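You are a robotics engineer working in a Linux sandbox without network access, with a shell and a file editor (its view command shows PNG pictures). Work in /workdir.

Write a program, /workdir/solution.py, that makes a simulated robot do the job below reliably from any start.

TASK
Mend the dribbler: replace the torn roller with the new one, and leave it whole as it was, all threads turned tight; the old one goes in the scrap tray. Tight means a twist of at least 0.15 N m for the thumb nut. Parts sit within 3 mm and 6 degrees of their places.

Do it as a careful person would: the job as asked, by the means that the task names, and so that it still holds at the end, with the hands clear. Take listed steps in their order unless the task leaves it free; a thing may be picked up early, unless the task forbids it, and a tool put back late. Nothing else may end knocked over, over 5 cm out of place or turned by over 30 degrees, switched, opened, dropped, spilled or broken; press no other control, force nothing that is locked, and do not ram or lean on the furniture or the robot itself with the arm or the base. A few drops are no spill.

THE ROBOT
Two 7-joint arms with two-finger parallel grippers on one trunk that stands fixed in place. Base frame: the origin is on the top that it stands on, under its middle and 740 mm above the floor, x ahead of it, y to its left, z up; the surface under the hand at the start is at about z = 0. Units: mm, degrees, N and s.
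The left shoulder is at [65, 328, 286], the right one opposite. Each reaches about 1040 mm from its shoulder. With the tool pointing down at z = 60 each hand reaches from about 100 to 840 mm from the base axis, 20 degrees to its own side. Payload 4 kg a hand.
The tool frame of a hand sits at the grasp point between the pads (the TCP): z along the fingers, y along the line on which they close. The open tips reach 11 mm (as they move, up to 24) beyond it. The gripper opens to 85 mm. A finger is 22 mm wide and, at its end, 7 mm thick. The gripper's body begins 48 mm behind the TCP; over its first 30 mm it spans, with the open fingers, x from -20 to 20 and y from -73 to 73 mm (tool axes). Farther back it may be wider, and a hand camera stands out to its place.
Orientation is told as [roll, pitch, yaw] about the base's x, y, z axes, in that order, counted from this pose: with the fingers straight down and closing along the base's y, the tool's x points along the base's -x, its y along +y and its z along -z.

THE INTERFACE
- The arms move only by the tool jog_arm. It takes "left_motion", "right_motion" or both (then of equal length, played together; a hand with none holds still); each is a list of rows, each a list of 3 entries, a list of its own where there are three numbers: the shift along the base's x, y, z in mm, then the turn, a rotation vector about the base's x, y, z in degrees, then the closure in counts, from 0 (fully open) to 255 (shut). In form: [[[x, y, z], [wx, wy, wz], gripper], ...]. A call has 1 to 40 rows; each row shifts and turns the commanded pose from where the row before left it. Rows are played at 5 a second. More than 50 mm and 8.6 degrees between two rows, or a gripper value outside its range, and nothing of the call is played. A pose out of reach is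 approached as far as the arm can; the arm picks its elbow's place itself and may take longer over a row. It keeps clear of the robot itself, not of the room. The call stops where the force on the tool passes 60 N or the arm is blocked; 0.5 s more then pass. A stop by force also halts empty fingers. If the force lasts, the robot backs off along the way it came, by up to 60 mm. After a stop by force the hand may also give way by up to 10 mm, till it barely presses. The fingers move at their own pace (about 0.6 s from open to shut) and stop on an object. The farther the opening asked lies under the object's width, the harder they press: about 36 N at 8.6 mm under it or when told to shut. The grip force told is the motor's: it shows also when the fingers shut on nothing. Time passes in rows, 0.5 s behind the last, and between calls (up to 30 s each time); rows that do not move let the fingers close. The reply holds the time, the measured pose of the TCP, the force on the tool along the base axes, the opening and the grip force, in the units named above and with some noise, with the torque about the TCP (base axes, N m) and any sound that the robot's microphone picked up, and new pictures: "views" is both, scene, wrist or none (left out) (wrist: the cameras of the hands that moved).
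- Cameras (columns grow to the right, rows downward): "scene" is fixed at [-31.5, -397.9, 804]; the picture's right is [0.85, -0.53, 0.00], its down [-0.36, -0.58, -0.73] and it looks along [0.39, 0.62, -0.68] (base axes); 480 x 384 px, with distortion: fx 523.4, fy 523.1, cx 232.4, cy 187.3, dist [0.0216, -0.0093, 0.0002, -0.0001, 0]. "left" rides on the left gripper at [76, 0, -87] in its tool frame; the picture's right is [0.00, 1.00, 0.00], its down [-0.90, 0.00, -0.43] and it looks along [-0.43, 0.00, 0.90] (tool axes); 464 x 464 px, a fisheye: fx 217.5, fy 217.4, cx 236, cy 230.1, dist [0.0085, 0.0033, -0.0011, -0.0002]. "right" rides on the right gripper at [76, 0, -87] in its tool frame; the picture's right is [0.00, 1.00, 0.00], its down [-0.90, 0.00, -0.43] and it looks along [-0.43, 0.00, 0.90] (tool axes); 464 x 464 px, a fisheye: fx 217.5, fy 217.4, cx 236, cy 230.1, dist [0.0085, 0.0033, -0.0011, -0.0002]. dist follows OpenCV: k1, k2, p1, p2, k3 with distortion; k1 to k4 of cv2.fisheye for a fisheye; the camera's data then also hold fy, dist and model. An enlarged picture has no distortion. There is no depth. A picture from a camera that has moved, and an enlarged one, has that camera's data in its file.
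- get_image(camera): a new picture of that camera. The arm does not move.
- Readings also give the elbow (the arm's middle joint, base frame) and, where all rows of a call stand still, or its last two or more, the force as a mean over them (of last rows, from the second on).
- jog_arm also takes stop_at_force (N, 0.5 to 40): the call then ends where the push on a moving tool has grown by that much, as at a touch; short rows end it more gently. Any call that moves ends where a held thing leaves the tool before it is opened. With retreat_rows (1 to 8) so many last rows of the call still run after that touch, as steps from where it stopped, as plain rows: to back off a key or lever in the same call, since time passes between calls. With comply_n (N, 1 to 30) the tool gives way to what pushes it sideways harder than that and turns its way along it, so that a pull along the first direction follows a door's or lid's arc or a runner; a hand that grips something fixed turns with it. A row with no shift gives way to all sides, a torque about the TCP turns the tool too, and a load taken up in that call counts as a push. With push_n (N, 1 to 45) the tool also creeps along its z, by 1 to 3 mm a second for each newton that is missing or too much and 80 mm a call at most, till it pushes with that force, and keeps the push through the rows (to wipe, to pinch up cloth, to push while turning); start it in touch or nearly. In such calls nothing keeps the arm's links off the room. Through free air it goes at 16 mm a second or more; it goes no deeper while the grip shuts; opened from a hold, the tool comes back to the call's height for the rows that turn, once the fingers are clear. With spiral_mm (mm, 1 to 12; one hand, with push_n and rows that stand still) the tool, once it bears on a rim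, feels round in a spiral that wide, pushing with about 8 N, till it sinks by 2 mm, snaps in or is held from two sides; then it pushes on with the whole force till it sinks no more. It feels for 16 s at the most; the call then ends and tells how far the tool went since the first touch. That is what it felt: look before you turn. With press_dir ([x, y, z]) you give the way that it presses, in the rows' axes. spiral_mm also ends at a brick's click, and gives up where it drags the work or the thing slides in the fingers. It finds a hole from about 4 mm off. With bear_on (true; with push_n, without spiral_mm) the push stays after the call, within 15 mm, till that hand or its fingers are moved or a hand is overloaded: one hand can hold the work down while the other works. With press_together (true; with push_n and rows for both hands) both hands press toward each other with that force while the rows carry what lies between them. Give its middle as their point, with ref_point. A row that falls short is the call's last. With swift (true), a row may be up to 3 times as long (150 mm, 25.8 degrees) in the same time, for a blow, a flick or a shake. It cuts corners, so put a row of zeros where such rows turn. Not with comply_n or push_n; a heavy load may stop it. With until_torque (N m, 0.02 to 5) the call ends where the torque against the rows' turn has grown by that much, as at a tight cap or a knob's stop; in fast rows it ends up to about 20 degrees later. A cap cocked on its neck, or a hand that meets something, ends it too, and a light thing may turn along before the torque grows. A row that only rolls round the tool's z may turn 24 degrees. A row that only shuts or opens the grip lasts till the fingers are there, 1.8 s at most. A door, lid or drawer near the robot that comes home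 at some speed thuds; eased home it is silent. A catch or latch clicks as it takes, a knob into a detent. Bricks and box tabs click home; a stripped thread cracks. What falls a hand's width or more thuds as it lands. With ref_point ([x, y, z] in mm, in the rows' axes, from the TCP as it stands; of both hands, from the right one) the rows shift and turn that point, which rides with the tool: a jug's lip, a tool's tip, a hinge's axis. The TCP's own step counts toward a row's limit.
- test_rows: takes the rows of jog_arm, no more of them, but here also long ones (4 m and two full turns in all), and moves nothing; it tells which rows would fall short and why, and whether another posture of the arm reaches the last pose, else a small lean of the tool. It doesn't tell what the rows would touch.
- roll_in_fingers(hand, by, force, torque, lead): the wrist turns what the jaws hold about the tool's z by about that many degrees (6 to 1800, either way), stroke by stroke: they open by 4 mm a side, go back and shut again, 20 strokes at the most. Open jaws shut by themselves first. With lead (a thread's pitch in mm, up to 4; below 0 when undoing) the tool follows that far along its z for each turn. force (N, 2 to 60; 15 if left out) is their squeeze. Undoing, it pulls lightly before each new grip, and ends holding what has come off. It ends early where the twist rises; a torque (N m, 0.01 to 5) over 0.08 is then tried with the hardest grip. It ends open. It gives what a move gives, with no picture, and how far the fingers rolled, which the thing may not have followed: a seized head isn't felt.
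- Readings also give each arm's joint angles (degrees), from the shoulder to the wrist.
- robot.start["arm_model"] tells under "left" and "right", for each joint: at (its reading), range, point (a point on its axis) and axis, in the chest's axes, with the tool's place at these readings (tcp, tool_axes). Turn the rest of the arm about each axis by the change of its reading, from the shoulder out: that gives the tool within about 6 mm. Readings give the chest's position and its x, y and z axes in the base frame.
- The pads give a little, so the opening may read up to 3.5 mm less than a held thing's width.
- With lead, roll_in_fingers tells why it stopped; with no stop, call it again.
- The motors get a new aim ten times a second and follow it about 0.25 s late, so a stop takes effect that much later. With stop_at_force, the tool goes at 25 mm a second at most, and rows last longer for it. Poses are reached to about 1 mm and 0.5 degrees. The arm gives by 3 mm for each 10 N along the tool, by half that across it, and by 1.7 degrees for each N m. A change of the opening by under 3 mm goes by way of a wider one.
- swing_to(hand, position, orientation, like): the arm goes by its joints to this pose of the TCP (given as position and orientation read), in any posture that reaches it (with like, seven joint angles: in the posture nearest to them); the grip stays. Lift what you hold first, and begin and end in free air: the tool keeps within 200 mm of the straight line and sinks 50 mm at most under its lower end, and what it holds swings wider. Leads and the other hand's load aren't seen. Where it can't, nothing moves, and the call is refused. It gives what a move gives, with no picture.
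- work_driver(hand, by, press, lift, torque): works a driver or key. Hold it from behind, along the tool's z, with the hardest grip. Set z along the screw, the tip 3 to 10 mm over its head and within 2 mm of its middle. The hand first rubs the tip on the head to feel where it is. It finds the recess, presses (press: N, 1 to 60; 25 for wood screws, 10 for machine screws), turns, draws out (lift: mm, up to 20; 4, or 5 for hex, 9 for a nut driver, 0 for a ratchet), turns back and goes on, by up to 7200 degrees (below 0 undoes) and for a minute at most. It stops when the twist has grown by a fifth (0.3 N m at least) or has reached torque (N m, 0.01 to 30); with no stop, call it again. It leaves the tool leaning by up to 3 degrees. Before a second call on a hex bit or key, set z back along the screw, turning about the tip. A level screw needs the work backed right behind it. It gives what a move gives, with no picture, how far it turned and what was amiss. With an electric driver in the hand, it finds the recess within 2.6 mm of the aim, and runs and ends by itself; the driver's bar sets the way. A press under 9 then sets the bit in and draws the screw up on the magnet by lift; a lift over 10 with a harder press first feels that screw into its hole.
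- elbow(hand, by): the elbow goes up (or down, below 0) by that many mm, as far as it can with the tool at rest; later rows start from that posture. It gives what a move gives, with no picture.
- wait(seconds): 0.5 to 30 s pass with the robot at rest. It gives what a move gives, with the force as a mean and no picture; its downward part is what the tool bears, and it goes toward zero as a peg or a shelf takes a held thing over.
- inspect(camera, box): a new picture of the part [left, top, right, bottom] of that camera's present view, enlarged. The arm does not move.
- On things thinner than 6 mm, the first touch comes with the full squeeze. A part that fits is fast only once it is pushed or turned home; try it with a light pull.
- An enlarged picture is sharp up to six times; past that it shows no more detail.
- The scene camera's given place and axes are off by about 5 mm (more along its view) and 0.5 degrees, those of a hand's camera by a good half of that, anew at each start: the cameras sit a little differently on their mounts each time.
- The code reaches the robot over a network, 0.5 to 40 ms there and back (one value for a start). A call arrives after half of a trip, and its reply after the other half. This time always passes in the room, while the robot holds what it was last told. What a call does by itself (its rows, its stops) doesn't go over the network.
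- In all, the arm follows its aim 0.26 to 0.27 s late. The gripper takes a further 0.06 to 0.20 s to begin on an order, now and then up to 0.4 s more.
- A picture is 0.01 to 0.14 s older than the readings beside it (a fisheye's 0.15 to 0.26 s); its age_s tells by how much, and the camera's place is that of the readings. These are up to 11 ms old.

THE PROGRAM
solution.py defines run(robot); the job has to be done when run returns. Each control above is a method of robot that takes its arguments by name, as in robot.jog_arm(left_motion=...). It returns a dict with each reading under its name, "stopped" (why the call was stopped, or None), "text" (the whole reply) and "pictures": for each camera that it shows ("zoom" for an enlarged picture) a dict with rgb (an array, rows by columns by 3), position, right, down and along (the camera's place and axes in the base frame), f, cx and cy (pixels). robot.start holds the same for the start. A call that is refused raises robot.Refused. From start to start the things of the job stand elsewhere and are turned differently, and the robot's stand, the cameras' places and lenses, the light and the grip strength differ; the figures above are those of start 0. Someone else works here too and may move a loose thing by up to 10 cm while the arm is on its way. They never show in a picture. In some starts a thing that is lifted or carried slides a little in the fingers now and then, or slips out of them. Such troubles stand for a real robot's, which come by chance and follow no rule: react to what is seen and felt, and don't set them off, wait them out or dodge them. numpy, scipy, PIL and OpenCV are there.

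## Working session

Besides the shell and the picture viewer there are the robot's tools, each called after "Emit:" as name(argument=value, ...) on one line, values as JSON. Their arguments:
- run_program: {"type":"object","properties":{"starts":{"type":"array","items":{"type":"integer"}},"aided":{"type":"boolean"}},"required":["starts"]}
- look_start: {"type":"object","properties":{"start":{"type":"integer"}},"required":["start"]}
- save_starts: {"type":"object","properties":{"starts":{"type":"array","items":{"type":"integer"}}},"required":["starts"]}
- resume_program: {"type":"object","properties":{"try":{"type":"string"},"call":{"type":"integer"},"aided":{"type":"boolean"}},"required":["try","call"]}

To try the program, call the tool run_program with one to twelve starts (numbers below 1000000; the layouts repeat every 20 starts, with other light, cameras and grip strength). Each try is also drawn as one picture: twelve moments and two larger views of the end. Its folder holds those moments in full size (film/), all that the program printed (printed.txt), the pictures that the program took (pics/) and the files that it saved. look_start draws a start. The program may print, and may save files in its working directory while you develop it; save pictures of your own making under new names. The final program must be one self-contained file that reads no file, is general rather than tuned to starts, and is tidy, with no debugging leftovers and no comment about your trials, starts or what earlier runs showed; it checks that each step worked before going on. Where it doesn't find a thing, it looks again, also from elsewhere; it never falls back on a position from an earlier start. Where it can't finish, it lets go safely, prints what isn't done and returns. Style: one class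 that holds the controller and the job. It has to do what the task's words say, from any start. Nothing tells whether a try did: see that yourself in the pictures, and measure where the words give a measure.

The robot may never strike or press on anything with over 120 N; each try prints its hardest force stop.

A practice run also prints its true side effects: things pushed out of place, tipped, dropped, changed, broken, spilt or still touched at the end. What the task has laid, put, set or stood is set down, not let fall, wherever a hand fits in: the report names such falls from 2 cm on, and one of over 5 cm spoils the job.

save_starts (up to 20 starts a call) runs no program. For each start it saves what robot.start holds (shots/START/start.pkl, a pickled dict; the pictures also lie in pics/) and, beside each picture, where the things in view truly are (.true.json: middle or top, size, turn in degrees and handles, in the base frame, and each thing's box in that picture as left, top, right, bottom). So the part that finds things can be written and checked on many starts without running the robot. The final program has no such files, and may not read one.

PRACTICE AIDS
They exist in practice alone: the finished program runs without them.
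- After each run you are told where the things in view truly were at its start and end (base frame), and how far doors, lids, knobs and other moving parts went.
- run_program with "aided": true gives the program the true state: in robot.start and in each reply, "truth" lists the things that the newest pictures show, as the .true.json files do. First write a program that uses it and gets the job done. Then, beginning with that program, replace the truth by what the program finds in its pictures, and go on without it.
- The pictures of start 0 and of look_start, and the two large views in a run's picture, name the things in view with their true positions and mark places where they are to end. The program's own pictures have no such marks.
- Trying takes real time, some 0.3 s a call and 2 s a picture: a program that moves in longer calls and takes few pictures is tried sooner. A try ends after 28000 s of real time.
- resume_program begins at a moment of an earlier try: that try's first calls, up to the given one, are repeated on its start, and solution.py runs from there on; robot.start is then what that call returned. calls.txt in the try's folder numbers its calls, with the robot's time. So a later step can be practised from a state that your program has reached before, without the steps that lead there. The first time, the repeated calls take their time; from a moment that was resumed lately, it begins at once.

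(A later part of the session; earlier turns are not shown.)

```bash
cd /workdir && sed -n 420,800p main.py
```

```text
    return SimpleNamespace(name=name, outlines=outlines, bounds=bounds, **measures)


ROLLER = dict(bounds=box(-53, 53, -9, 9, -9, 9), width=18, opening=32, hold=17, rest=9, room=78)
NEW_ROLLER = part('new roller', [NEW_RUBBER_OUTLINE], **ROLLER)
TORN_ROLLER = part('torn roller', [TORN_RUBBER_OUTLINE], **ROLLER)
NUT = part('thumb nut', [NUT_OUTLINE, BORE_OUTLINE], box(-12, 12, -12, 12, 0, 14),
           width=24, opening=36, hold=27.5, rest=0, room=55)
BRIDGE = part('bridge', [BRIDGE_OUTLINE], box(-23, 23, -54, 54, 0, 25),
              width=30, opening=46, hold=35, rest=0, room=88)
ROLLER_REVERSED = level(sum(RUBBER), 0, 0, 180)     # the same rubber with the gear at its other end


def fit_part(cams, item, guess):
    """The pose of a part that lies near the guess in all these pictures, and how well it fits."""
    pose, quality = fit_pose(cams, guess, item.outlines, [8, 8, 6, 5, 5, 8])
    if item is BRIDGE and not holes_ahead(cams[-1], pose, 12):
        pose = pose @ level(yaw=180)
    if item in (NEW_ROLLER, TORN_ROLLER):
        if not gear_ahead(cams[-1], pose):
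            pose = pose @ ROLLER_REVERSED
        pose, quality = fit_pose(cams, pose, item.outlines, [8, 8, 6, 5, 5, 8], reaches=(12, 6, 3))
        pose = unrolled(pose, UP)
    return pose, quality


def grips(item):
    """The tool poses, in a part's frame, in which it can be taken, each with a cost."""
    if item is NUT:
        return [(0, level(z=item.hold, yaw=yaw) @ DOWN) for yaw in range(0, 360, 30)]
    if item is BRIDGE:
        return [(0, level(z=item.hold, yaw=yaw) @ DOWN) for yaw in (0, 180)]
    return [(abs(shift) / 5 + 2 * (abs(shift) > 9) + abs(lean) / 6 + rise,
             frame((shift, 0, 0), turn([lean, 0, 0])) @ level(z=item.hold + rise, yaw=yaw) @ DOWN)
            for shift in (0, 7, -7, 15, -15, 23, -23) for lean in (0, 8, -8, 16, -16, 26, -26)
            for rise in (0, 2.5) for yaw in (0, 180)]


def crowding(heights):
    """A function that tells how near a set of points comes to what stands on the table."""
    widened = [cv2.dilate(heights.astype(np.float32), cv2.getStructuringElement(cv2.MORPH_ELLIPSE, (size, size)))
               for size in (7, 5, 3, 1)]

    def cost(points):
        where = cells(points)
        hits = np.array([np.sum(points[:, 2] < wide[where] + .8) for wide in widened])
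        return (hits > 0) @ [1, 2, 6, 10] + hits[-1] / 5
    return cost


class DribblerMender:
    """Moves the arms and does the job.

    A LookupError means that a part is not where it should be, and the step is tried again;
    a RuntimeError ends the job.
    """

    def __init__(self, robot):
        self.robot = robot
        self.reply = robot.start
        self.hand = self.idle = None
        self.aim = self.opening = self.mount = self.tint = None
        self.load = self.held = None            # the part in the hand, and its pose in the tool frame
        self.dribbler = self.tray = self.leaflet = self.view = None
        self.clutter = np.full(GRID.shape[:2], 32.)
        self.covered = True                     # whether the bridge is on
        self.fast_nuts = [True, True]
        self.bad_places = []

    # ------------------------------------------------------------ readings and motion

    def reading(self, name):
        return self.reply[f'{self.hand}_{name}']

    def tool(self):
        axes = Rotation.from_euler('xyz', self.reading('orientation'), degrees=True).as_matrix()
        return frame(self.reading('position'), axes) @ DOWN

    def use(self, hand):
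        """Makes this hand the one that moves and looks."""
        start = self.robot.start
        self.hand, self.opening = hand, WIDE
        self.aim = self.tool()
        axes = Rotation.from_euler('xyz', start[f'{hand}_orientation'], degrees=True).as_matrix()
        self.mount = inv(frame(start[f'{hand}_position'], axes) @ DOWN) @ given_pose(start['pictures'][hand])
        self.tint = table_tint(start['pictures'][hand])

    def shoulder(self, hand=None):
        joint = self.robot.start['arm_model'][hand or self.hand]['point'][1]
        return level(*(np.array(self.robot.start['chest position']) + joint))

    def bearing(self, pose):
        x, y = pose[:2, 3] - self.shoulder()[:2, 3]
        return np.degrees(np.arctan2(y, x))

    def wrist(self, goal=None):
        """The last joint's angle, now or at the goal, if the elbow were at its highest.

        It is zero where the tool's x axis points away from the shoulder.
        """
        joint = self.reading('joint angles')[6]
        now = joint + wrap(heading(self.aim) - self.bearing(self.aim) - joint)
        if goal is None:
            return now
        then = wrap(heading(goal) - self.bearing(goal))
        return then + 360 * np.sign(now) if abs(then) > 172 and then * now < 0 else then

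    def upright(self, place, wrist):
        """The tool pointing down at this place, with the last joint at this angle."""
        return level(*place, self.bearing(frame(place)) + wrist - 180) @ DOWN

    def strain(self, goal):
        """A cost that grows as the goal takes the last joint far, or towards its stops."""
        wrist = self.wrist(goal)
        return max(abs(wrist) - 140, 0) / 20 + abs(wrist - self.wrist()) / 250

    def row(self, shift=STILL, spin=STILL):
        counts = int(np.clip(round((WIDE - self.opening) * 3), 0, 255))
        return [[float(v) for v in shift], [float(v) for v in spin], counts]

    def rows_to(self, goal, step=35., spin=None):
        """Rows straight from the aim to the goal, by the shorter turn unless `spin` is given."""
        yaw = [np.degrees(np.arctan2(-pose[0, 1], pose[1, 1])) for pose in (self.aim, goal)]
        lean = [turn_vector((level(yaw=-y) @ pose @ DOWN)[:3, :3]) for y, pose in zip(yaw, (self.aim, goal))]
        spin = wrap(yaw[1] - yaw[0] - (spin or 0)) + (spin or 0)
        shift = goal[:3, 3] - self.aim[:3, 3]
        count = int(max(1, np.ceil(norm(shift) / step), np.ceil(np.hypot(spin, norm(lean[1] - lean[0])) / 8)))
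        axes = [turn(UP * (yaw[0] + spin * t)) @ turn(lean[0] + (lean[1] - lean[0]) * t)
                for t in np.linspace(0, 1, count + 1)]
        return [self.row(shift / count, turn_vector(b @ a.T)) for a, b in zip(axes, axes[1:])]

    def rolling(self, angle):
        count = int(np.ceil(abs(angle) / 20.01))
        return [self.row(spin=-self.aim[:3, 2] * angle / count) for _ in range(count)]

    def play(self, rows, **options):
        """Plays the rows and keeps track of the commanded pose. Tells whether they were stopped."""
        for first in range(0, len(rows), 40):
            batch = rows[first:first + 40]
            self.reply = self.robot.jog_arm(**{f'{self.hand}_motion': batch}, **options)
            for shift, spin, _ in batch:
                self.aim = nudged(self.aim, np.r_[shift, spin])
            if self.reply['stopped'] or 'push_n' in options:
                self.aim = self.tool()
                break
        if self.load and self.reading('gripper_width') < self.load.width - 6:
            lost, self.load = self.load, None
            raise LookupError(f'the {lost.name} slipped out of the fingers')
        return bool(self.reply['stopped'])

    def settle(self):
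        """Draws the aim a little towards the pose that is read in free air; tells whether the two agree."""
        tool = self.tool()
        miss = np.r_[tool[:3, 3] - self.aim[:3, 3], turn_vector(tool[:3, :3] @ self.aim[:3, :3].T)]
        there = norm(miss[:3]) < 8 and norm(miss[3:]) < 4
        self.aim = nudged(self.aim, miss * .2) if there else tool
        return there

    def move(self, goal, step=35., spin=None):
        """Moves through free air."""
        if self.play(self.rows_to(goal, step, spin) + [self.row()]) or not self.settle():
            raise LookupError(f'the hand did not get to {goal[:3, 3].round()}')

    def feel_to(self, goal, step=1.5, force=3.):
        """Moves gently towards the goal. Tells whether something was touched on the way."""
        return self.play(self.rows_to(goal, step), stop_at_force=force)

    def set_fingers(self, opening):
        self.opening = opening
        if opening > SHUT:
            self.load = None
        self.play([self.row()])

    def glide(self, goal, step=45.):
        """Moves through free air, turning the way that the wrist has room for, and keeps the elbow up."""
        self.move(goal, step, self.wrist(goal) - self.wrist() + wrap(self.bearing(goal) - self.bearing(self.aim)))
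        if not self.load and abs(self.wrist() - self.reading('joint angles')[6]) > 25:
            self.reply = self.robot.elbow(hand=self.hand, by=300)

    def travel(self, goal, opening=None):
        """Goes to the goal over whatever stands between. The goal is raised if it is lower than is safe."""
        start, way = self.aim[:2, 3], goal[:2, 3] - self.aim[:2, 3]
        share = np.clip((GRID[..., :2] - start) @ way / max(way @ way, 1e-6), 0, 1)
        distance = norm(GRID[..., :2] - start - share[..., None] * way, axis=-1)
        heights = self.heights()
        safe = max(heights[distance < 75].max() + 48, heights[distance < 110].max() - 40)
        if self.aim[2, 3] < safe - 4:
            self.move(level(z=safe - self.aim[2, 3]) @ self.aim, 25)
        self.opening = opening or self.opening
        self.glide(level(z=max(safe - goal[2, 3], 0)) @ goal, 30 if self.load else 45)

    # ------------------------------------------------------------ looking

    def look(self):
        picture = self.robot.get_image(camera=self.hand)['pictures'][self.hand]
        return camera(picture, self.tool() @ self.mount, self.tint)

    def look_close(self, points):
        """An enlarged picture of these points, with the fingers masked."""
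        tool = self.tool()
        whole = camera(self.robot.start['pictures'][self.hand], tool @ self.mount, self.tint)
        px = project(whole, points)
        half = np.clip(np.ptp(px, axis=0).max() / 2 + 14, 45, 150)
        middle = np.clip((px.min(0) + px.max(0)) / 2, half, whole.rgb.shape[0] - half)
        area = [int(v) for v in (*(middle - half), *(middle + half))]
        cam = camera(self.robot.inspect(camera=self.hand, box=area)['pictures']['zoom'], whole.pose, self.tint)
        cam.hidden = np.zeros(cam.rgb.shape[:2], np.uint8)
        for side in (-1, 1):
            finger = finger_points(self.reading('gripper_width') - 1, side, 45)
            fill_hull(cam.hidden, project(cam, apply(tool, finger)))
        return cam

    def survey(self, x=40, y=-50, yaw=0):
        """Looks at the table from high over a place in the dribbler's frame, and notes what stands there."""
        stand = self.dribbler @ level(x, y, 330, yaw) @ DOWN
        self.travel(self.upright(stand[:3, 3], np.clip(self.wrist(stand), -160, 160)), None if self.load else WIDE)
        view = self.view = from_above(self.look(), laden=bool(self.load))
        clutter = np.where(view.bare, 0., np.where(wooden(view.c), 12., 32.))
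        clutter[shadow(view, apply(self.dribbler, np.vstack([PLATE, box(-25, 25, -58, 58, 0, 72)])))] = 0
        self.clutter[view.seen] = ndimage.median_filter(clutter, 3)[view.seen]
        if not self.load and (yaw == 0 or self.leaflet is None):
            self.leaflet = spot_leaflet(view, self.dribbler) or self.leaflet
        return view

    def search(self, spot, what):
        """Surveys the table from one place after another till spot(view) gives something."""
        for stand in ((40, -50, 0), (40, -190, 0), (-30, -50, 180), (-50, 60, 0), (0, -120, -90)):
            found = spot(self.survey(*stand))
            if found is not None:
                return found
        raise LookupError(f'the {what} is not to be seen')

    def heights(self):
        """How high things stand on each cell of the table."""
        heights = self.clutter.copy()
        for block in BODY + COVER * self.covered:
            covered = footprint(apply(self.dribbler, block))
            heights[covered] = np.maximum(heights[covered], block[:, 2].max())
        if self.leaflet:
            x, y, _ = np.moveaxis(apply(inv(self.leaflet.pose), GRID), -1, 0)
            under = (x > -3) & (x < LEAFLET_DEPTH) & (y > self.leaflet.span[0]) & (y < self.leaflet.span[1])
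            heights[under] = np.minimum((x[under] + 3) * LEAFLET_SLOPE, 268)
        return heights

    def spot_part(self, view, item, near):
        """Where the view shows such a part, if it lay on the table; of several, the one nearest to `near`."""
        c = view.c
        if item is NEW_ROLLER:
            found = [p @ level(-np.mean(RUBBER)) for p in patches(view, orange(c) > .5, 9, (48, 95), (9, 30))]
        elif item is TORN_ROLLER:
            body = ndimage.binary_opening(grey(c) > .5, iterations=2)
            found = [p @ level(-np.mean(RUBBER)) for p in patches(view, body, 9, (52, 105), (11, 28))]
        elif item is BRIDGE:
            found = [p @ level(z=-9, yaw=90) for p in patches(view, blue(c) > .6, 9, (88, 145), (36, 72))]
        else:
            masks = (~view.bare, ndimage.binary_closing(brass(c) > .5))
            found = [p @ level(z=-9) for mask in masks for p in patches(view, mask, 9, (19, 38), (17, 33))]
            for seat, fast in zip(NUT_SEATS, self.fast_nuts):
                taken = shadow(view, apply(self.dribbler @ seat, NUT.bounds))
                found = [p for p in found if not (fast and taken[cells(p[:3, 3])])]
        return min(found, key=lambda pose: gap(pose, near), default=None)

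    def locate(self, item, guesses, over):
        """Looks at a part from two sides, ending at the tool pose `over`, and gives its exact pose."""
        cams = []
        for side in (55, 0):
            self.travel(over @ level(y=side), item.opening)
            cams.append(self.look_close(np.vstack([apply(guess, item.bounds) for guess in guesses])))
        for guess in guesses:
            pose, quality = fit_part(cams, item, guess)
            if quality > .55:
                return pose
        raise LookupError(f'the {item.name} is not where it was')

    def measure_load(self):
        """Finds anew how the part lies in the fingers, and lays it aside if that cannot be told."""
        tool, item = self.tool(), self.load
        cam = self.look_close(apply(tool @ self.held, item.bounds))
        pose, quality = fit_pose([cam], tool @ self.held, item.outlines, [5, .4, 1.5, .1, 3, .4], tool[:3, :3])
        if quality < .4:
            self.park()
            raise LookupError(f'the {item.name} did not lie as it should in the fingers')
        self.held = inv(tool) @ pose

    # ------------------------------------------------------------ taking and putting down

    def plan_grasp(self, item, pose, seat):
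        """The tool pose and opening that take the part most squarely, with room for the hand."""
        self.clutter[shadow(self.view, apply(pose, item.bounds))] = 0
        crowded = crowding(self.heights())
        plans = []
        for opening in (item.opening, item.opening - 6):
            hand = hand_points(opening)
            for cost, grip in grips(item):
                grasp = pose @ grip
                cost += crowded(apply(grasp, hand)) + self.strain(grasp) + (item.opening - opening) / 4
                plans.append((cost + (0 if seat is None else self.strain(seat @ grip)), grasp, opening))
        return min(plans, key=lambda plan: plan[0])[1:]

    def take(self, item, pose, grasp):
        """Comes down round a part from over it, shuts the fingers on it and lifts it."""
        opening = self.opening
        arrived = not self.feel_to(grasp, 5, 4) or gap(self.aim, grasp) + abs(self.aim[2, 3] - grasp[2, 3]) < 4
        if arrived:
            self.set_fingers(SHUT)
        if arrived and -5 < self.reading('gripper_width') - item.width < 2.5:
            self.load, self.held = item, inv(self.tool()) @ pose
            self.held[1, 3] = 0
            if item in (NEW_ROLLER, TORN_ROLLER):
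                self.held = unrolled(self.held, -UP)
            if not self.feel_to(level(z=25) @ self.aim, 5, 15):
                return
        self.set_fingers(opening)
        self.move(self.aim @ level(z=-30))
        raise LookupError(f'the fingers did not get the {item.name}')

    def fetch(self, item, seat=None):
        """Finds a loose part and picks it up, with a last look just before the hand comes down."""
        near = self.aim
        rough = self.search(lambda view: self.spot_part(view, item, near), item.name)
        self.clutter[shadow(self.view, apply(rough, item.bounds * 1.15))] = 0
        sight = self.view.eye - rough[:3, 3]
        guesses = [level(*sight * rise / sight[2]) @ rough for rise in (0, 14, 30, 46, 60)]
        pose = self.locate(item, guesses, level(z=80) @ self.plan_grasp(item, rough, seat)[0])
        grasp, opening = self.plan_grasp(item, pose, seat)
        self.travel(grasp @ level(z=-70), opening)
        self.move(grasp @ level(z=-42))
        cam = self.look_close(apply(pose, item.bounds))
        still, quality = fit_pose([cam], pose, item.outlines, [4, 4, .01, .01, .01, 3])
        if quality < .45 or gap(still, pose) > 2.5:
            raise LookupError(f'the {item.name} has moved')
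        self.take(item, pose, grasp)

    def hold(self, item, seat=None):
        if self.load is not item:
            self.fetch(item, seat)

    def free_place(self):
        """The tool pose that lays the load on bare table nearby, with room for it and for the hand."""
        item, heights = self.load, self.heights()
        clear = ndimage.distance_transform_edt(ndimage.binary_closing(self.view.bare) & (heights < 40)) * CELL
        away = lambda pose: norm(GRID[..., :2] - pose[:2, 3], axis=-1)
        cost = away(self.aim) / 40 + np.maximum(item.room - clear, 0) / 4
        keep_off = [(self.shoulder(), 290), (level(), 190), (self.idle, 260)] + [(p, 60) for p in self.bad_places]
        for pose, distance in keep_off:
            cost += np.maximum(distance + 50 - away(pose), 0) / 40 + np.maximum(distance - away(pose), 0) / 4
        cost[clear < .7 * item.room] = np.inf
        cost, places = cost[::5, ::5].ravel(), GRID[::5, ::5].reshape(-1, 3)
        flat = level(z=item.rest) @ inv(self.held)
        flat = level(yaw=heading(self.aim) - heading(flat)) @ flat
        crowded, hand = crowding(heights), hand_points(item.opening)
        goals = [(cost[k], level(*places[k], yaw) @ flat) for k in np.argsort(cost)[:80] for yaw in (0, 45, -45, 90, -90)]
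        cost, goal = min(((c + crowded(apply(g, hand)) + 2 * self.strain(g), g) for c, g in goals), key=lambda x: x[0])
        if not np.isfinite(cost):
            raise LookupError('there is no free place on the table')
        return goal

    def lay(self, goal):
        """Lowers the load till it rests, with the tool at about the goal, and lets go."""
        item = self.load
        self.move(level(z=18) @ goal, 20)
        if not self.feel_to(level(z=-10) @ goal, 2.5) or self.aim[2, 3] > goal[2, 3] + 15:
            raise LookupError(f'the {item.name} did not come to rest where it should')
        self.clutter[footprint(apply(self.aim @ self.held, item.bounds))] = 32
        self.set_fingers(item.opening)
        self.move(self.aim @ level(z=-45), 15)

    def look_past_load(self, points):
        """An enlarged picture of these points, with the load masked too."""
        cam = self.look_close(points)
        fill_hull(cam.hidden, project(cam, apply(self.tool() @ self.held, self.load.bounds * 1.1)))
        return cam

    def park(self):
        """Lays the load on the bare table."""
        item = self.load
        for _ in range(5):
            goal = self.free_place()
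            try:
                self.travel(level(z=60) @ goal)
                ground = np.vstack([ring(share * item.room, 0) for share in (.3, .5)]) + goal[:3, 3] * [1, 1, 0]
```

```bash
cd /workdir && sed -n 800,1123p main.py; cat dev.py; cat build.sh; cat ld.py; cat tw1.py
```

```text
                ground = np.vstack([ring(share * item.room, 0) for share in (.3, .5)]) + goal[:3, 3] * [1, 1, 0]
                cam = self.look_past_load(ground)
                shown = ground[visible(cam, project(cam, ground)[None])[0]]
                if len(shown) == 0 or not_table(colours(cam, shown)).mean() < .25:
                    return self.lay(goal)
            except LookupError:
                if not self.load:
                    raise
            self.bad_places.append(goal)
        raise RuntimeError(f'the {item.name} cannot be put down')

    def clear_away(self, item):
        self.hold(item)
        self.park()

    def persist(self, step, *arguments):
        """Does a step, and begins it anew if a part turns out not to be where it should."""
        for _ in range(8):
            try:
                return step(*arguments)
            except LookupError as trouble:
                print(f'Trying again: {trouble}.')
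        raise RuntimeError('the step failed every time')

    # ------------------------------------------------------------ getting ready

    def get_ready(self):
        views = []
        for hand in ('left', 'right'):
            self.use(hand)
            views.append(from_above(camera(self.robot.start['pictures'][hand], self.aim @ self.mount, self.tint)))
        sightings = [pose for pose in map(spot_dribbler, views) if pose is not None]
        self.dribbler = sightings[-1] if sightings else self.seek_dribbler()
        worker, idle = ('right', 'left') if gap(self.dribbler, self.shoulder('right')) < 620 else ('left', 'right')
        self.use(idle)
        self.stand_aside(views[0].bare | views[1].bare)
        self.idle = self.aim
        self.use(worker)
        self.persist(self.calibrate)

    def seek_dribbler(self):
        """Looks all round with each hand, from higher up."""
        for hand in ('right', 'left'):
            self.use(hand)
            place = np.r_[self.aim[:2, 3], 440]
            self.move(frame(place, self.aim[:3, :3]))
            for wrist in (135, 45, -45, -135):
                self.glide(self.upright(place, wrist))
                pose = spot_dribbler(from_above(self.look()))
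                if pose is not None:
                    return pose
        raise RuntimeError('the dribbler is not to be seen')

    def stand_aside(self, bare):
        """Takes the idle hand high and away from the work, but keeps it well over the table."""
        over_table = footprint(np.vstack([GRID[bare], apply(self.shoulder(), ring(130, 0))]))
        inside = ndimage.distance_transform_edt(over_table) * CELL
        reach = norm(GRID[..., :2] - self.shoulder()[:2, 3], axis=-1)
        away = norm(GRID[..., :2] - self.dribbler[:2, 3], axis=-1)
        score = np.minimum(inside, 160) * 2 + np.minimum(away, 360) - reach / 10
        score[(reach < 215) | (reach > 450) | (GRID[..., 0] < 230)] = -np.inf
        place = GRID[np.unravel_index(score.argmax(), score.shape)] + 450 * UP
        self.move(level(z=450 - self.aim[2, 3]) @ self.aim)
        self.glide(self.upright(place, np.clip(self.wrist(), -130, 130)), 25)

    def calibrate(self):
        """Finds the dribbler's exact pose and the camera's on the hand from views all round."""
        self.dribbler = self.search(spot_dribbler, 'dribbler')
        cams, sense = [], 1 if self.wrist() > 0 else -1
        for wrist, x, y, z in ((135, 40, -50, 175), (135, 30, 45, 125), (45, 30, -45, 150),
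                               (-45, 30, 45, 130), (-45, 40, -50, 175), (-135, 30, 45, 150)):
            self.travel(self.upright(self.dribbler[:3, 3], sense * wrist) @ DOWN @ level(x, y, z) @ DOWN)
            cams.append(self.look_close(apply(self.dribbler, np.vstack([PLATE, *STUDS]))))

        def scene(x):
            pose, slip = self.dribbler @ level(x[0], x[1], 0, x[2]), nudged(np.eye(4), x[3:])
            moved = [SimpleNamespace(**{**vars(cam), 'pose': cam.pose @ slip}) for cam in cams]
            return [(cam, *item) for cam in moved
                    for item in ((pose, PLATE_OUTLINE), (pose @ BRIDGE_SEAT, BRIDGE_OUTLINE))]

        x, quality = fit(scene, [8, 8, 5, 3, 3, 3, .5, .5, .5])
        if quality < .5:
            raise LookupError('the dribbler does not look as it should')
        self.dribbler = self.dribbler @ level(x[0], x[1], 0, x[2])
        self.mount = self.mount @ nudged(np.eye(4), x[3:])

    # ------------------------------------------------------------ the thumb nuts

    def straddle(self, seat, rise):
        """Puts the open fingers round a nut that is this high over its seat, with the wrist in the middle."""
        self.travel(self.upright(seat[:3, 3] + 65 * UP, 0), NUT_OPENING)
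        if self.feel_to(self.upright(seat[:3, 3] + (rise + NUT.hold + 7) * UP, 0), 5, 4):
            self.move(level(z=30) @ self.aim)
            raise LookupError('something is in the way of the fingers at a thumb nut')

    def regrip(self, seat, rise, wrist):
        """Lets go of a nut on its stud, rolls the wrist to this angle and takes the nut again."""
        self.opening = NUT_OPENING
        over = self.upright(seat[:3, 3] + (rise + NUT.hold + 7) * UP, self.wrist())
        rows = [self.row()] * 2 + self.rows_to(over) + self.rolling(wrist - self.wrist()) + [self.row(-7 * UP)]
        if self.play(rows) or not self.settle():
            raise RuntimeError('the fingers met something at a thumb nut')
        self.set_fingers(SHUT)
        if not -5 < self.reading('gripper_width') - NUT.width < 2.5:
            self.set_fingers(NUT_OPENING)
            raise LookupError('the thumb nut is not on its stud')

    def comes_off(self):
        """Pulls lightly at the nut in the fingers, and tells whether it follows."""
        before = self.tool()[2, 3]
        self.play([self.row(5 * UP)] + [self.row()] * 3)
        follows = self.tool()[2, 3] - before > 3 and self.reading('mean force')[2] > -3
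        self.play([self.row(-5 * UP)])
        return follows

    def unscrew(self, seat):
        """Ends with the nut off its thread, in the fingers."""
        self.straddle(seat, 0)
        for stroke in range(24):
            rise = min(stroke * STROKE_RISE, THREAD_RISE)
            self.regrip(seat, rise, -SWING)
            self.play(self.rolling(2 * SWING) + [self.row(STROKE_RISE * UP)])
            if rise > THREAD_RISE - 1.5 and self.comes_off() and self.reading('gripper_width') > NUT.width - 5:
                self.load, self.held = NUT, DOWN @ level(z=-NUT.hold)
                return
        raise RuntimeError('a thumb nut does not come off')

    def take_nut_off(self, index):
        self.survey()
        self.persist(self.unscrew, self.dribbler @ NUT_SEATS[index])
        self.fast_nuts[index] = False
        self.persist(self.clear_away, NUT)

    def put_nut_on(self, seat):
        """Lowers a nut over the stud, down to where the thread begins."""
        self.hold(NUT)
        start = level(z=THREAD_RISE) @ seat
        self.travel(self.upright(start[:3, 3] + (NUT.hold + 25) * UP, np.clip(self.wrist(), -SWING, SWING)))
        self.measure_load()
        goal = frame(start[:3, 3] - self.aim[:3, :3] @ self.held[:3, 3], self.aim[:3, :3])
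        self.move(level(z=14) @ goal, 15)
        self.feel_to(level(z=-4) @ goal)
        if self.aim[2, 3] > goal[2, 3] + 4.5:
            self.play([self.row()] * 5, push_n=8, spiral_mm=4)
        if not -3.5 < self.aim[2, 3] - goal[2, 3] < 4.5:
            self.park()
            raise LookupError('the thumb nut did not go over the stud')
        self.set_fingers(NUT_OPENING)

    def start_thread(self, seat):
        for _ in range(5):
            self.regrip(seat, THREAD_RISE, SWING)
            self.play([self.row(-2 * UP)] + self.rolling(-2 * SWING), until_torque=.15)
            if not self.comes_off():
                return
        self.set_fingers(NUT_OPENING)
        raise LookupError('the thread does not take the thumb nut')

    def bears_twist(self, seat):
        """Turns the nut on in small steps, and tells whether it stands firm against the full twist."""
        self.regrip(seat, 0, 40)
        twists = [0.]
        for _ in range(26):
            self.play(self.rolling(-3) + [self.row()])
            twists.append(self.reading('moment')[2])
            if np.mean(twists[-2:]) > TIGHT:
                return True
        return np.convolve(twists, np.ones(3) / 3).max() > .19

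    def nut_is_down(self, seat):
        """Lets go of a nut and feels for its top with the shut fingers."""
        top = frame(apply(seat, [0, 0, NUT.bounds[:, 2].max() + TIP]), self.aim[:3, :3])
        self.set_fingers(NUT_OPENING)
        self.move(level(z=10) @ top, 15)
        self.set_fingers(SHUT)
        touched = self.feel_to(level(z=-4) @ top)
        rise = self.aim[2, 3] - top[2, 3]
        self.move(level(z=25) @ top, 15)
        return touched and rise < 2

    def screw_on(self, index):
        seat = self.dribbler @ NUT_SEATS[index]
        self.put_nut_on(seat)
        self.straddle(seat, THREAD_RISE)
        self.start_thread(seat)
        for stroke in range(1, 20):
            self.regrip(seat, max(THREAD_RISE - stroke * STROKE_RISE, 0), SWING)
            rows = [self.row(-STROKE_RISE * UP)] + self.rolling(-2 * SWING)
            if self.play(rows, until_torque=.15) and self.bears_twist(seat):
                break
        else:
            raise RuntimeError('a thumb nut does not get tight')
        if not self.nut_is_down(seat):
            self.unscrew(seat)
            raise LookupError('the thumb nut jammed on its thread')
        self.fast_nuts[index] = True

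    # ------------------------------------------------------------ the bridge and the rollers

    def take_bridge_off(self):
        self.persist(self.clear_away, BRIDGE)
        self.covered = False

    def find_tray(self):
        self.tray = self.search(
            lambda view: next(iter(patches(view, red(view.c) > .5, 25, (140, 190), (82, 128))), None), 'scrap tray')

    def take_torn_roller(self):
        """Takes it from its seat or, if the fingers find nothing there, from wherever it lies."""
        pose = self.dribbler @ ROLLER_SEAT
        grasp = min((pose @ level(z=TORN_ROLLER.hold, yaw=yaw) @ DOWN for yaw in (0, 180)), key=self.strain)
        self.travel(level(z=45) @ grasp, TORN_ROLLER.opening)
        try:
            self.take(TORN_ROLLER, pose, grasp)
        except LookupError:
            self.fetch(TORN_ROLLER)

    def scrap_torn_roller(self):
        self.find_tray()
        if not self.load:
            self.take_torn_roller()
        lying = [level(*self.tray[:2, 3], 13, heading(self.tray) + yaw) @ inv(self.held) for yaw in (0, 180)]
        goal = min(lying, key=self.strain)
        self.travel(level(z=90) @ goal)
        tray = level(z=-self.tray[2, 3]) @ self.tray
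        cam = self.look_past_load(apply(tray, TRAY))
        moved, quality = fit_pose([cam], tray, [TRAY_OUTLINE], [10, 10, .01, .01, .01, 8])
        if quality < .4:
            raise LookupError('the scrap tray has moved')
        goal = moved @ inv(tray) @ goal
        self.lay(goal)
        floor = apply(moved, [[x, y, 12] for x in range(-30, 31, 4) for y in range(-36, 37, 2)])
        if red(colours(self.look_close(floor), floor)).mean() > .88:
            raise LookupError('the torn roller is not in the scrap tray')

    def bring_over(self, seat, height):
        """Carries the load to this height over its seat, and gives the tool pose that seats it."""
        self.travel(level(z=height + 15) @ seat @ inv(self.held))
        self.measure_load()
        goal = seat @ inv(self.held)
        if goal[2, 2] > -np.cos(np.radians(8)):
            self.park()
            raise LookupError('the part has turned in the fingers')
        self.move(level(z=height) @ goal, 15)
        return goal

    def check_seated(self, item, seat):
        self.move(level(z=30) @ self.aim, 15)
        error = inv(seat) @ self.locate(item, [seat], level(z=25) @ self.aim)
        if norm(error[:3, 3]) > 2.8 or norm(turn_vector(error[:3, :3])) > 4:
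            raise LookupError(f'the {item.name} does not sit right')

    def seat_new_roller(self):
        seat = self.dribbler @ ROLLER_SEAT
        self.hold(NEW_ROLLER, seat)
        if abs(self.held[0, 3]) > 10:
            self.park()
            self.fetch(NEW_ROLLER, seat)
        goal = self.bring_over(seat, 15)
        self.feel_to(level(z=-2.5) @ goal)
        for swing in (1.5, 3):
            if self.aim[2, 3] < goal[2, 3] + 3:
                break
            along = seat[:3, 0] * swing / 8
            wiggle = [self.row(along)] * 8 + [self.row(-along)] * 16 + [self.row(along)] * 8
            self.play([self.row()] * 3 + wiggle, push_n=3)
            self.feel_to(level(z=-2.5) @ goal)
        if self.aim[2, 3] > goal[2, 3] + 3:
            self.park()
            raise LookupError('the new roller did not go into its seat')
        self.set_fingers(NEW_ROLLER.opening)
        self.check_seated(NEW_ROLLER, seat)

    def seat_bridge(self):
        seat = self.dribbler @ BRIDGE_SEAT
        self.hold(BRIDGE, seat)
        goal = self.bring_over(seat, 28)
        self.feel_to(level(z=-3) @ goal, 2, 4)
        if self.aim[2, 3] > goal[2, 3] + 3:
            self.play([self.row()] * 5, push_n=8, spiral_mm=4)
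        if self.aim[2, 3] > goal[2, 3] + 3:
            self.park()
            raise LookupError('the bridge did not go over the studs')
        self.set_fingers(BRIDGE.opening)
        self.check_seated(BRIDGE, seat)
        self.covered = True

    # ------------------------------------------------------------ the job

    def let_go(self):
        """Lays down what the hand still holds, and takes the hand clear."""
        try:
            if self.load:
                self.park()
            self.set_fingers(max(self.opening, NUT_OPENING))
            self.move(level(z=max(250 - self.aim[2, 3], 0)) @ self.aim)
        except (LookupError, RuntimeError, self.robot.Refused) as trouble:
            print(f'The hand could not be taken clear: {trouble}.')

    def mend(self):
        steps = [
            ('find the dribbler', self.get_ready),
            ('take the first nut off', lambda: self.take_nut_off(0)),
            ('take the second nut off', lambda: self.take_nut_off(1)),
            ('take the bridge off', self.take_bridge_off),
            ('put the torn roller in the scrap tray', lambda: self.persist(self.scrap_torn_roller)),
            ('seat the new roller', lambda: self.persist(self.seat_new_roller)),
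            ('put the bridge back', lambda: self.persist(self.seat_bridge)),
            ('screw the first nut tight', lambda: self.persist(self.screw_on, 0)),
            ('screw the second nut tight', lambda: self.persist(self.screw_on, 1)),
        ]
        for done, (_, step) in enumerate(steps):
            try:
                step()
            except (LookupError, RuntimeError, self.robot.Refused) as trouble:
                print(f'Stopped: {trouble}. Not done: {"; ".join(name for name, _ in steps[done:])}.')
                break
        else:
            print('The dribbler is mended.')
        self.let_go()


def run(robot):
    DribblerMender(robot).mend()


# ======================= DEV HARNESS =======================
import pickle, time, traceback
np.set_printoptions(precision=2, suppress=True, linewidth=200)
_LOG = open('log.txt', 'w')
_S = SimpleNamespace(n=0, truth=[], m=None, depth=0, pics=[], clock=0)
def log(*a):
    _print(' ' * _S.depth, *a, file=_LOG); _LOG.flush()
_print = print
def print(*a):
    _print(f'[{_S.n} t={_S.clock:.0f}]', *a); log('!!', *a)
def P(p):
    if isinstance(p, np.ndarray) and p.shape == (4, 4):
        q = p @ DOWN if p[2, 2] < 0 else p
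        return f'{p[:3, 3]} {Rotation.from_matrix(q[:3, :3]).as_euler("xyz", degrees=True)}'
    if isinstance(p, np.ndarray) and p.size > 20: return '[..]'
    if hasattr(p, 'name'): return p.name
    if isinstance(p, tuple): return ' '.join(map(P, p))
    if isinstance(p, (SimpleNamespace, list)) or callable(p): return '.'
    return str(p)
class Proxy:
    def __init__(s, r): s.r = r; s.start = r.start; s.Refused = r.Refused
    def __getattr__(s, name):
        def f(**k):
            r = getattr(s.r, name)(**k); _S.n += 1; m = _S.m; h = m.hand
            if r.get('truth'): _S.truth = r['truth']
            if h + '_position' in r:
                _S.clock = r['clock']
                rows = k.get(h + '_motion', [])
                o = {a: b for a, b in k.items() if 'motion' not in a}
                log(f'#{_S.n} {r["clock"]:.0f} {len(rows)}r', o or '', r[h + '_position'], r[h + '_orientation'], 'F', r.get(h + '_mean force', r[h + '_contact_force']), 'M', r[h + '_moment'], 'w', r[h + '_gripper_width'], 'j7', r[h + '_joint angles'][6], 'ez', round(r[h + '_elbow'][2]), (r['stopped'] or '')[:110])
                extra = [l for l in r['text'].split('\n') if l and not l.startswith(('left_', 'right_', 'chest', 'clock')) and 'truth' not in l[:10]]
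                extra = [l for l in extra if any(w in l.lower() for w in ('sound', 'thud', 'click', 'crack', 'hear', 'spiral', 'sank', 'short', 'reach'))]
                if extra: log('   >>', ' | '.join(extra)[:300])
            else:
                log(f'#{_S.n}', name, k)
            return r
        return f
def truth(*names):
    for t in _S.truth:
        if any(n in t['name'] for n in names): log('   TRUTH', t['name'], t.get('centre'), t.get('yaw'), t.get('tilt'))
def _wrap(name, after=None):
    f = getattr(DribblerMender, name)
    def g(self, *a, **k):
        log('>', name, *map(P, a)); _S.depth += 1
        try:
            r = f(self, *a, **k)
            if r is not None and name not in ('survey',): log('=', P(r))
            if after: after(self, r, *a)
            return r
        finally: _S.depth -= 1
    setattr(DribblerMender, name, g)
def _keep(name):
    f = getattr(DribblerMender, name)
    def g(self, *a):
        cam = f(self, *a)
        _S.pics.append((_S.n, {k: v for k, v in vars(cam).items() if k != 'rgb'} | {'hidden': None if cam.hidden is None else np.packbits(cam.hidden)},
                        dict(tool=self.tool(), held=self.held, load=self.load and self.load.name, dribbler=self.dribbler, truth=_S.truth, mount=self.mount)))
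        pickle.dump(_S.pics, open('pics.pkl', 'wb'))
        return cam
    setattr(DribblerMender, name, g)
_keep('look'); _keep('look_close')
_fit = fit
def fit(scene, spread, reaches=(24, 12, 6, 3)):
    x, q = _fit(scene, spread, reaches); log('   fit', x, round(q, 2)); return x, q
for _n in ('stand_aside', 'survey', 'plan_grasp', 'take', 'fetch', 'lay', 'park', 'unscrew', 'put_nut_on', 'bears_twist', 'screw_on', 'straddle', 'start_thread', 'nut_is_down', 'free_place', 'scrap_torn_roller', 'bring_over', 'check_seated', 'seat_new_roller', 'seat_bridge', 'spot_part', 'let_go'):
    if hasattr(DribblerMender, _n): _wrap(_n)
_wrap('calibrate', lambda m, r: (log('dribbler', P(m.dribbler), 'mount', m.mount[:3, 3]), truth('bridge')))
_wrap('locate', lambda m, r, item, *a: truth(item.name))
_wrap('measure_load', lambda m, r: (log('held', P(m.held), 'world', P(m.tool() @ m.held)), truth(m.load.name)))
_wrap('find_tray', lambda m, r: (log('tray', P(m.tray)), truth('tray')))
def run(robot):
    m = _S.m = DribblerMender(Proxy(robot))
    if 'TWEAK' in globals(): TWEAK(m)
    try:
        m.mend()
    except Exception:
        print(traceback.format_exc())
    print('end')
#!/bin/sh
cat main.py dev.py $1 > solution.py
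from main import *
import pickle,glob
from PIL import Image
np.set_printoptions(precision=2,suppress=True,linewidth=190)
def load(run):
    p=pickle.load(open(f'runs/{run}/pics.pkl','rb'))
    fs=sorted(f for f in glob.glob(f'runs/{run}/pics/*.png') if '/000_' not in f)
    fs.sort(key=lambda f:int(f.split('/')[-1].split('_')[0]))
    out={}
    for (n,c,s),f in zip(p,fs[-len(p):] if len(fs)>len(p) else fs):
        cam=SimpleNamespace(**c); cam.rgb=np.array(Image.open(f).convert('RGB'),np.float32); cam.file=f
        if cam.hidden is not None: cam.hidden=np.unpackbits(cam.hidden)[:cam.rgb.shape[0]*cam.rgb.shape[1]].reshape(cam.rgb.shape[:2])
        out[n]=(cam,SimpleNamespace(**s))
    return out

def run(robot):
    m = _S.m = DribblerMender(Proxy(robot))
    def st(tag):
        r = m.reply; h = m.hand
        print(tag, r['clock'], r[h+'_position'], r[h+'_orientation'], r[h+'_joint angles'], r[h+'_elbow'], r['stopped'])
    def test(tag, goal):
        rows = [m.row(goal[:3,3]-m.aim[:3,3])]
        r = robot.test_rows(**{m.hand+'_motion': rows})
        print(tag, goal[:3,3], r['text'][:230].replace('\n',' | '))
    m.use('left')
    m.move(level(z=40) @ m.aim); m.move(level(230,200,400) @ DOWN, 25); st('left')
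    for z in (480, 560, 640): test('left up', level(230,200,z))
    m.move(level(230,200,520,-60) @ DOWN, 25); st('left')
    m.use('right')
    m.move(level(330,-100,330,0) @ DOWN); st('r')
    m.reply = m.robot.elbow(hand='right', by=200); st('elbow')
    m.play(m.rolling(-135)); st('rolled')
    m.reply = m.robot.elbow(hand='right', by=200); st('elbow'); print(m.reply['text'][-300:])
    m.move(level(z=-180) @ m.aim); st('down')
    for a in (120,-240,240,-240,120):
        m.play(m.rolling(a)); st('roll')
    for p in ((260,-260,30),(230,-280,30),(200,-300,30),(150,-150,30),(130,-60,30),(150,0,30),(214,114,120),(214,160,120),(300,-450,30)):
        test('reach', level(*p))
    m.move(level(z=100) @ m.aim)
    cam = m.look()
```

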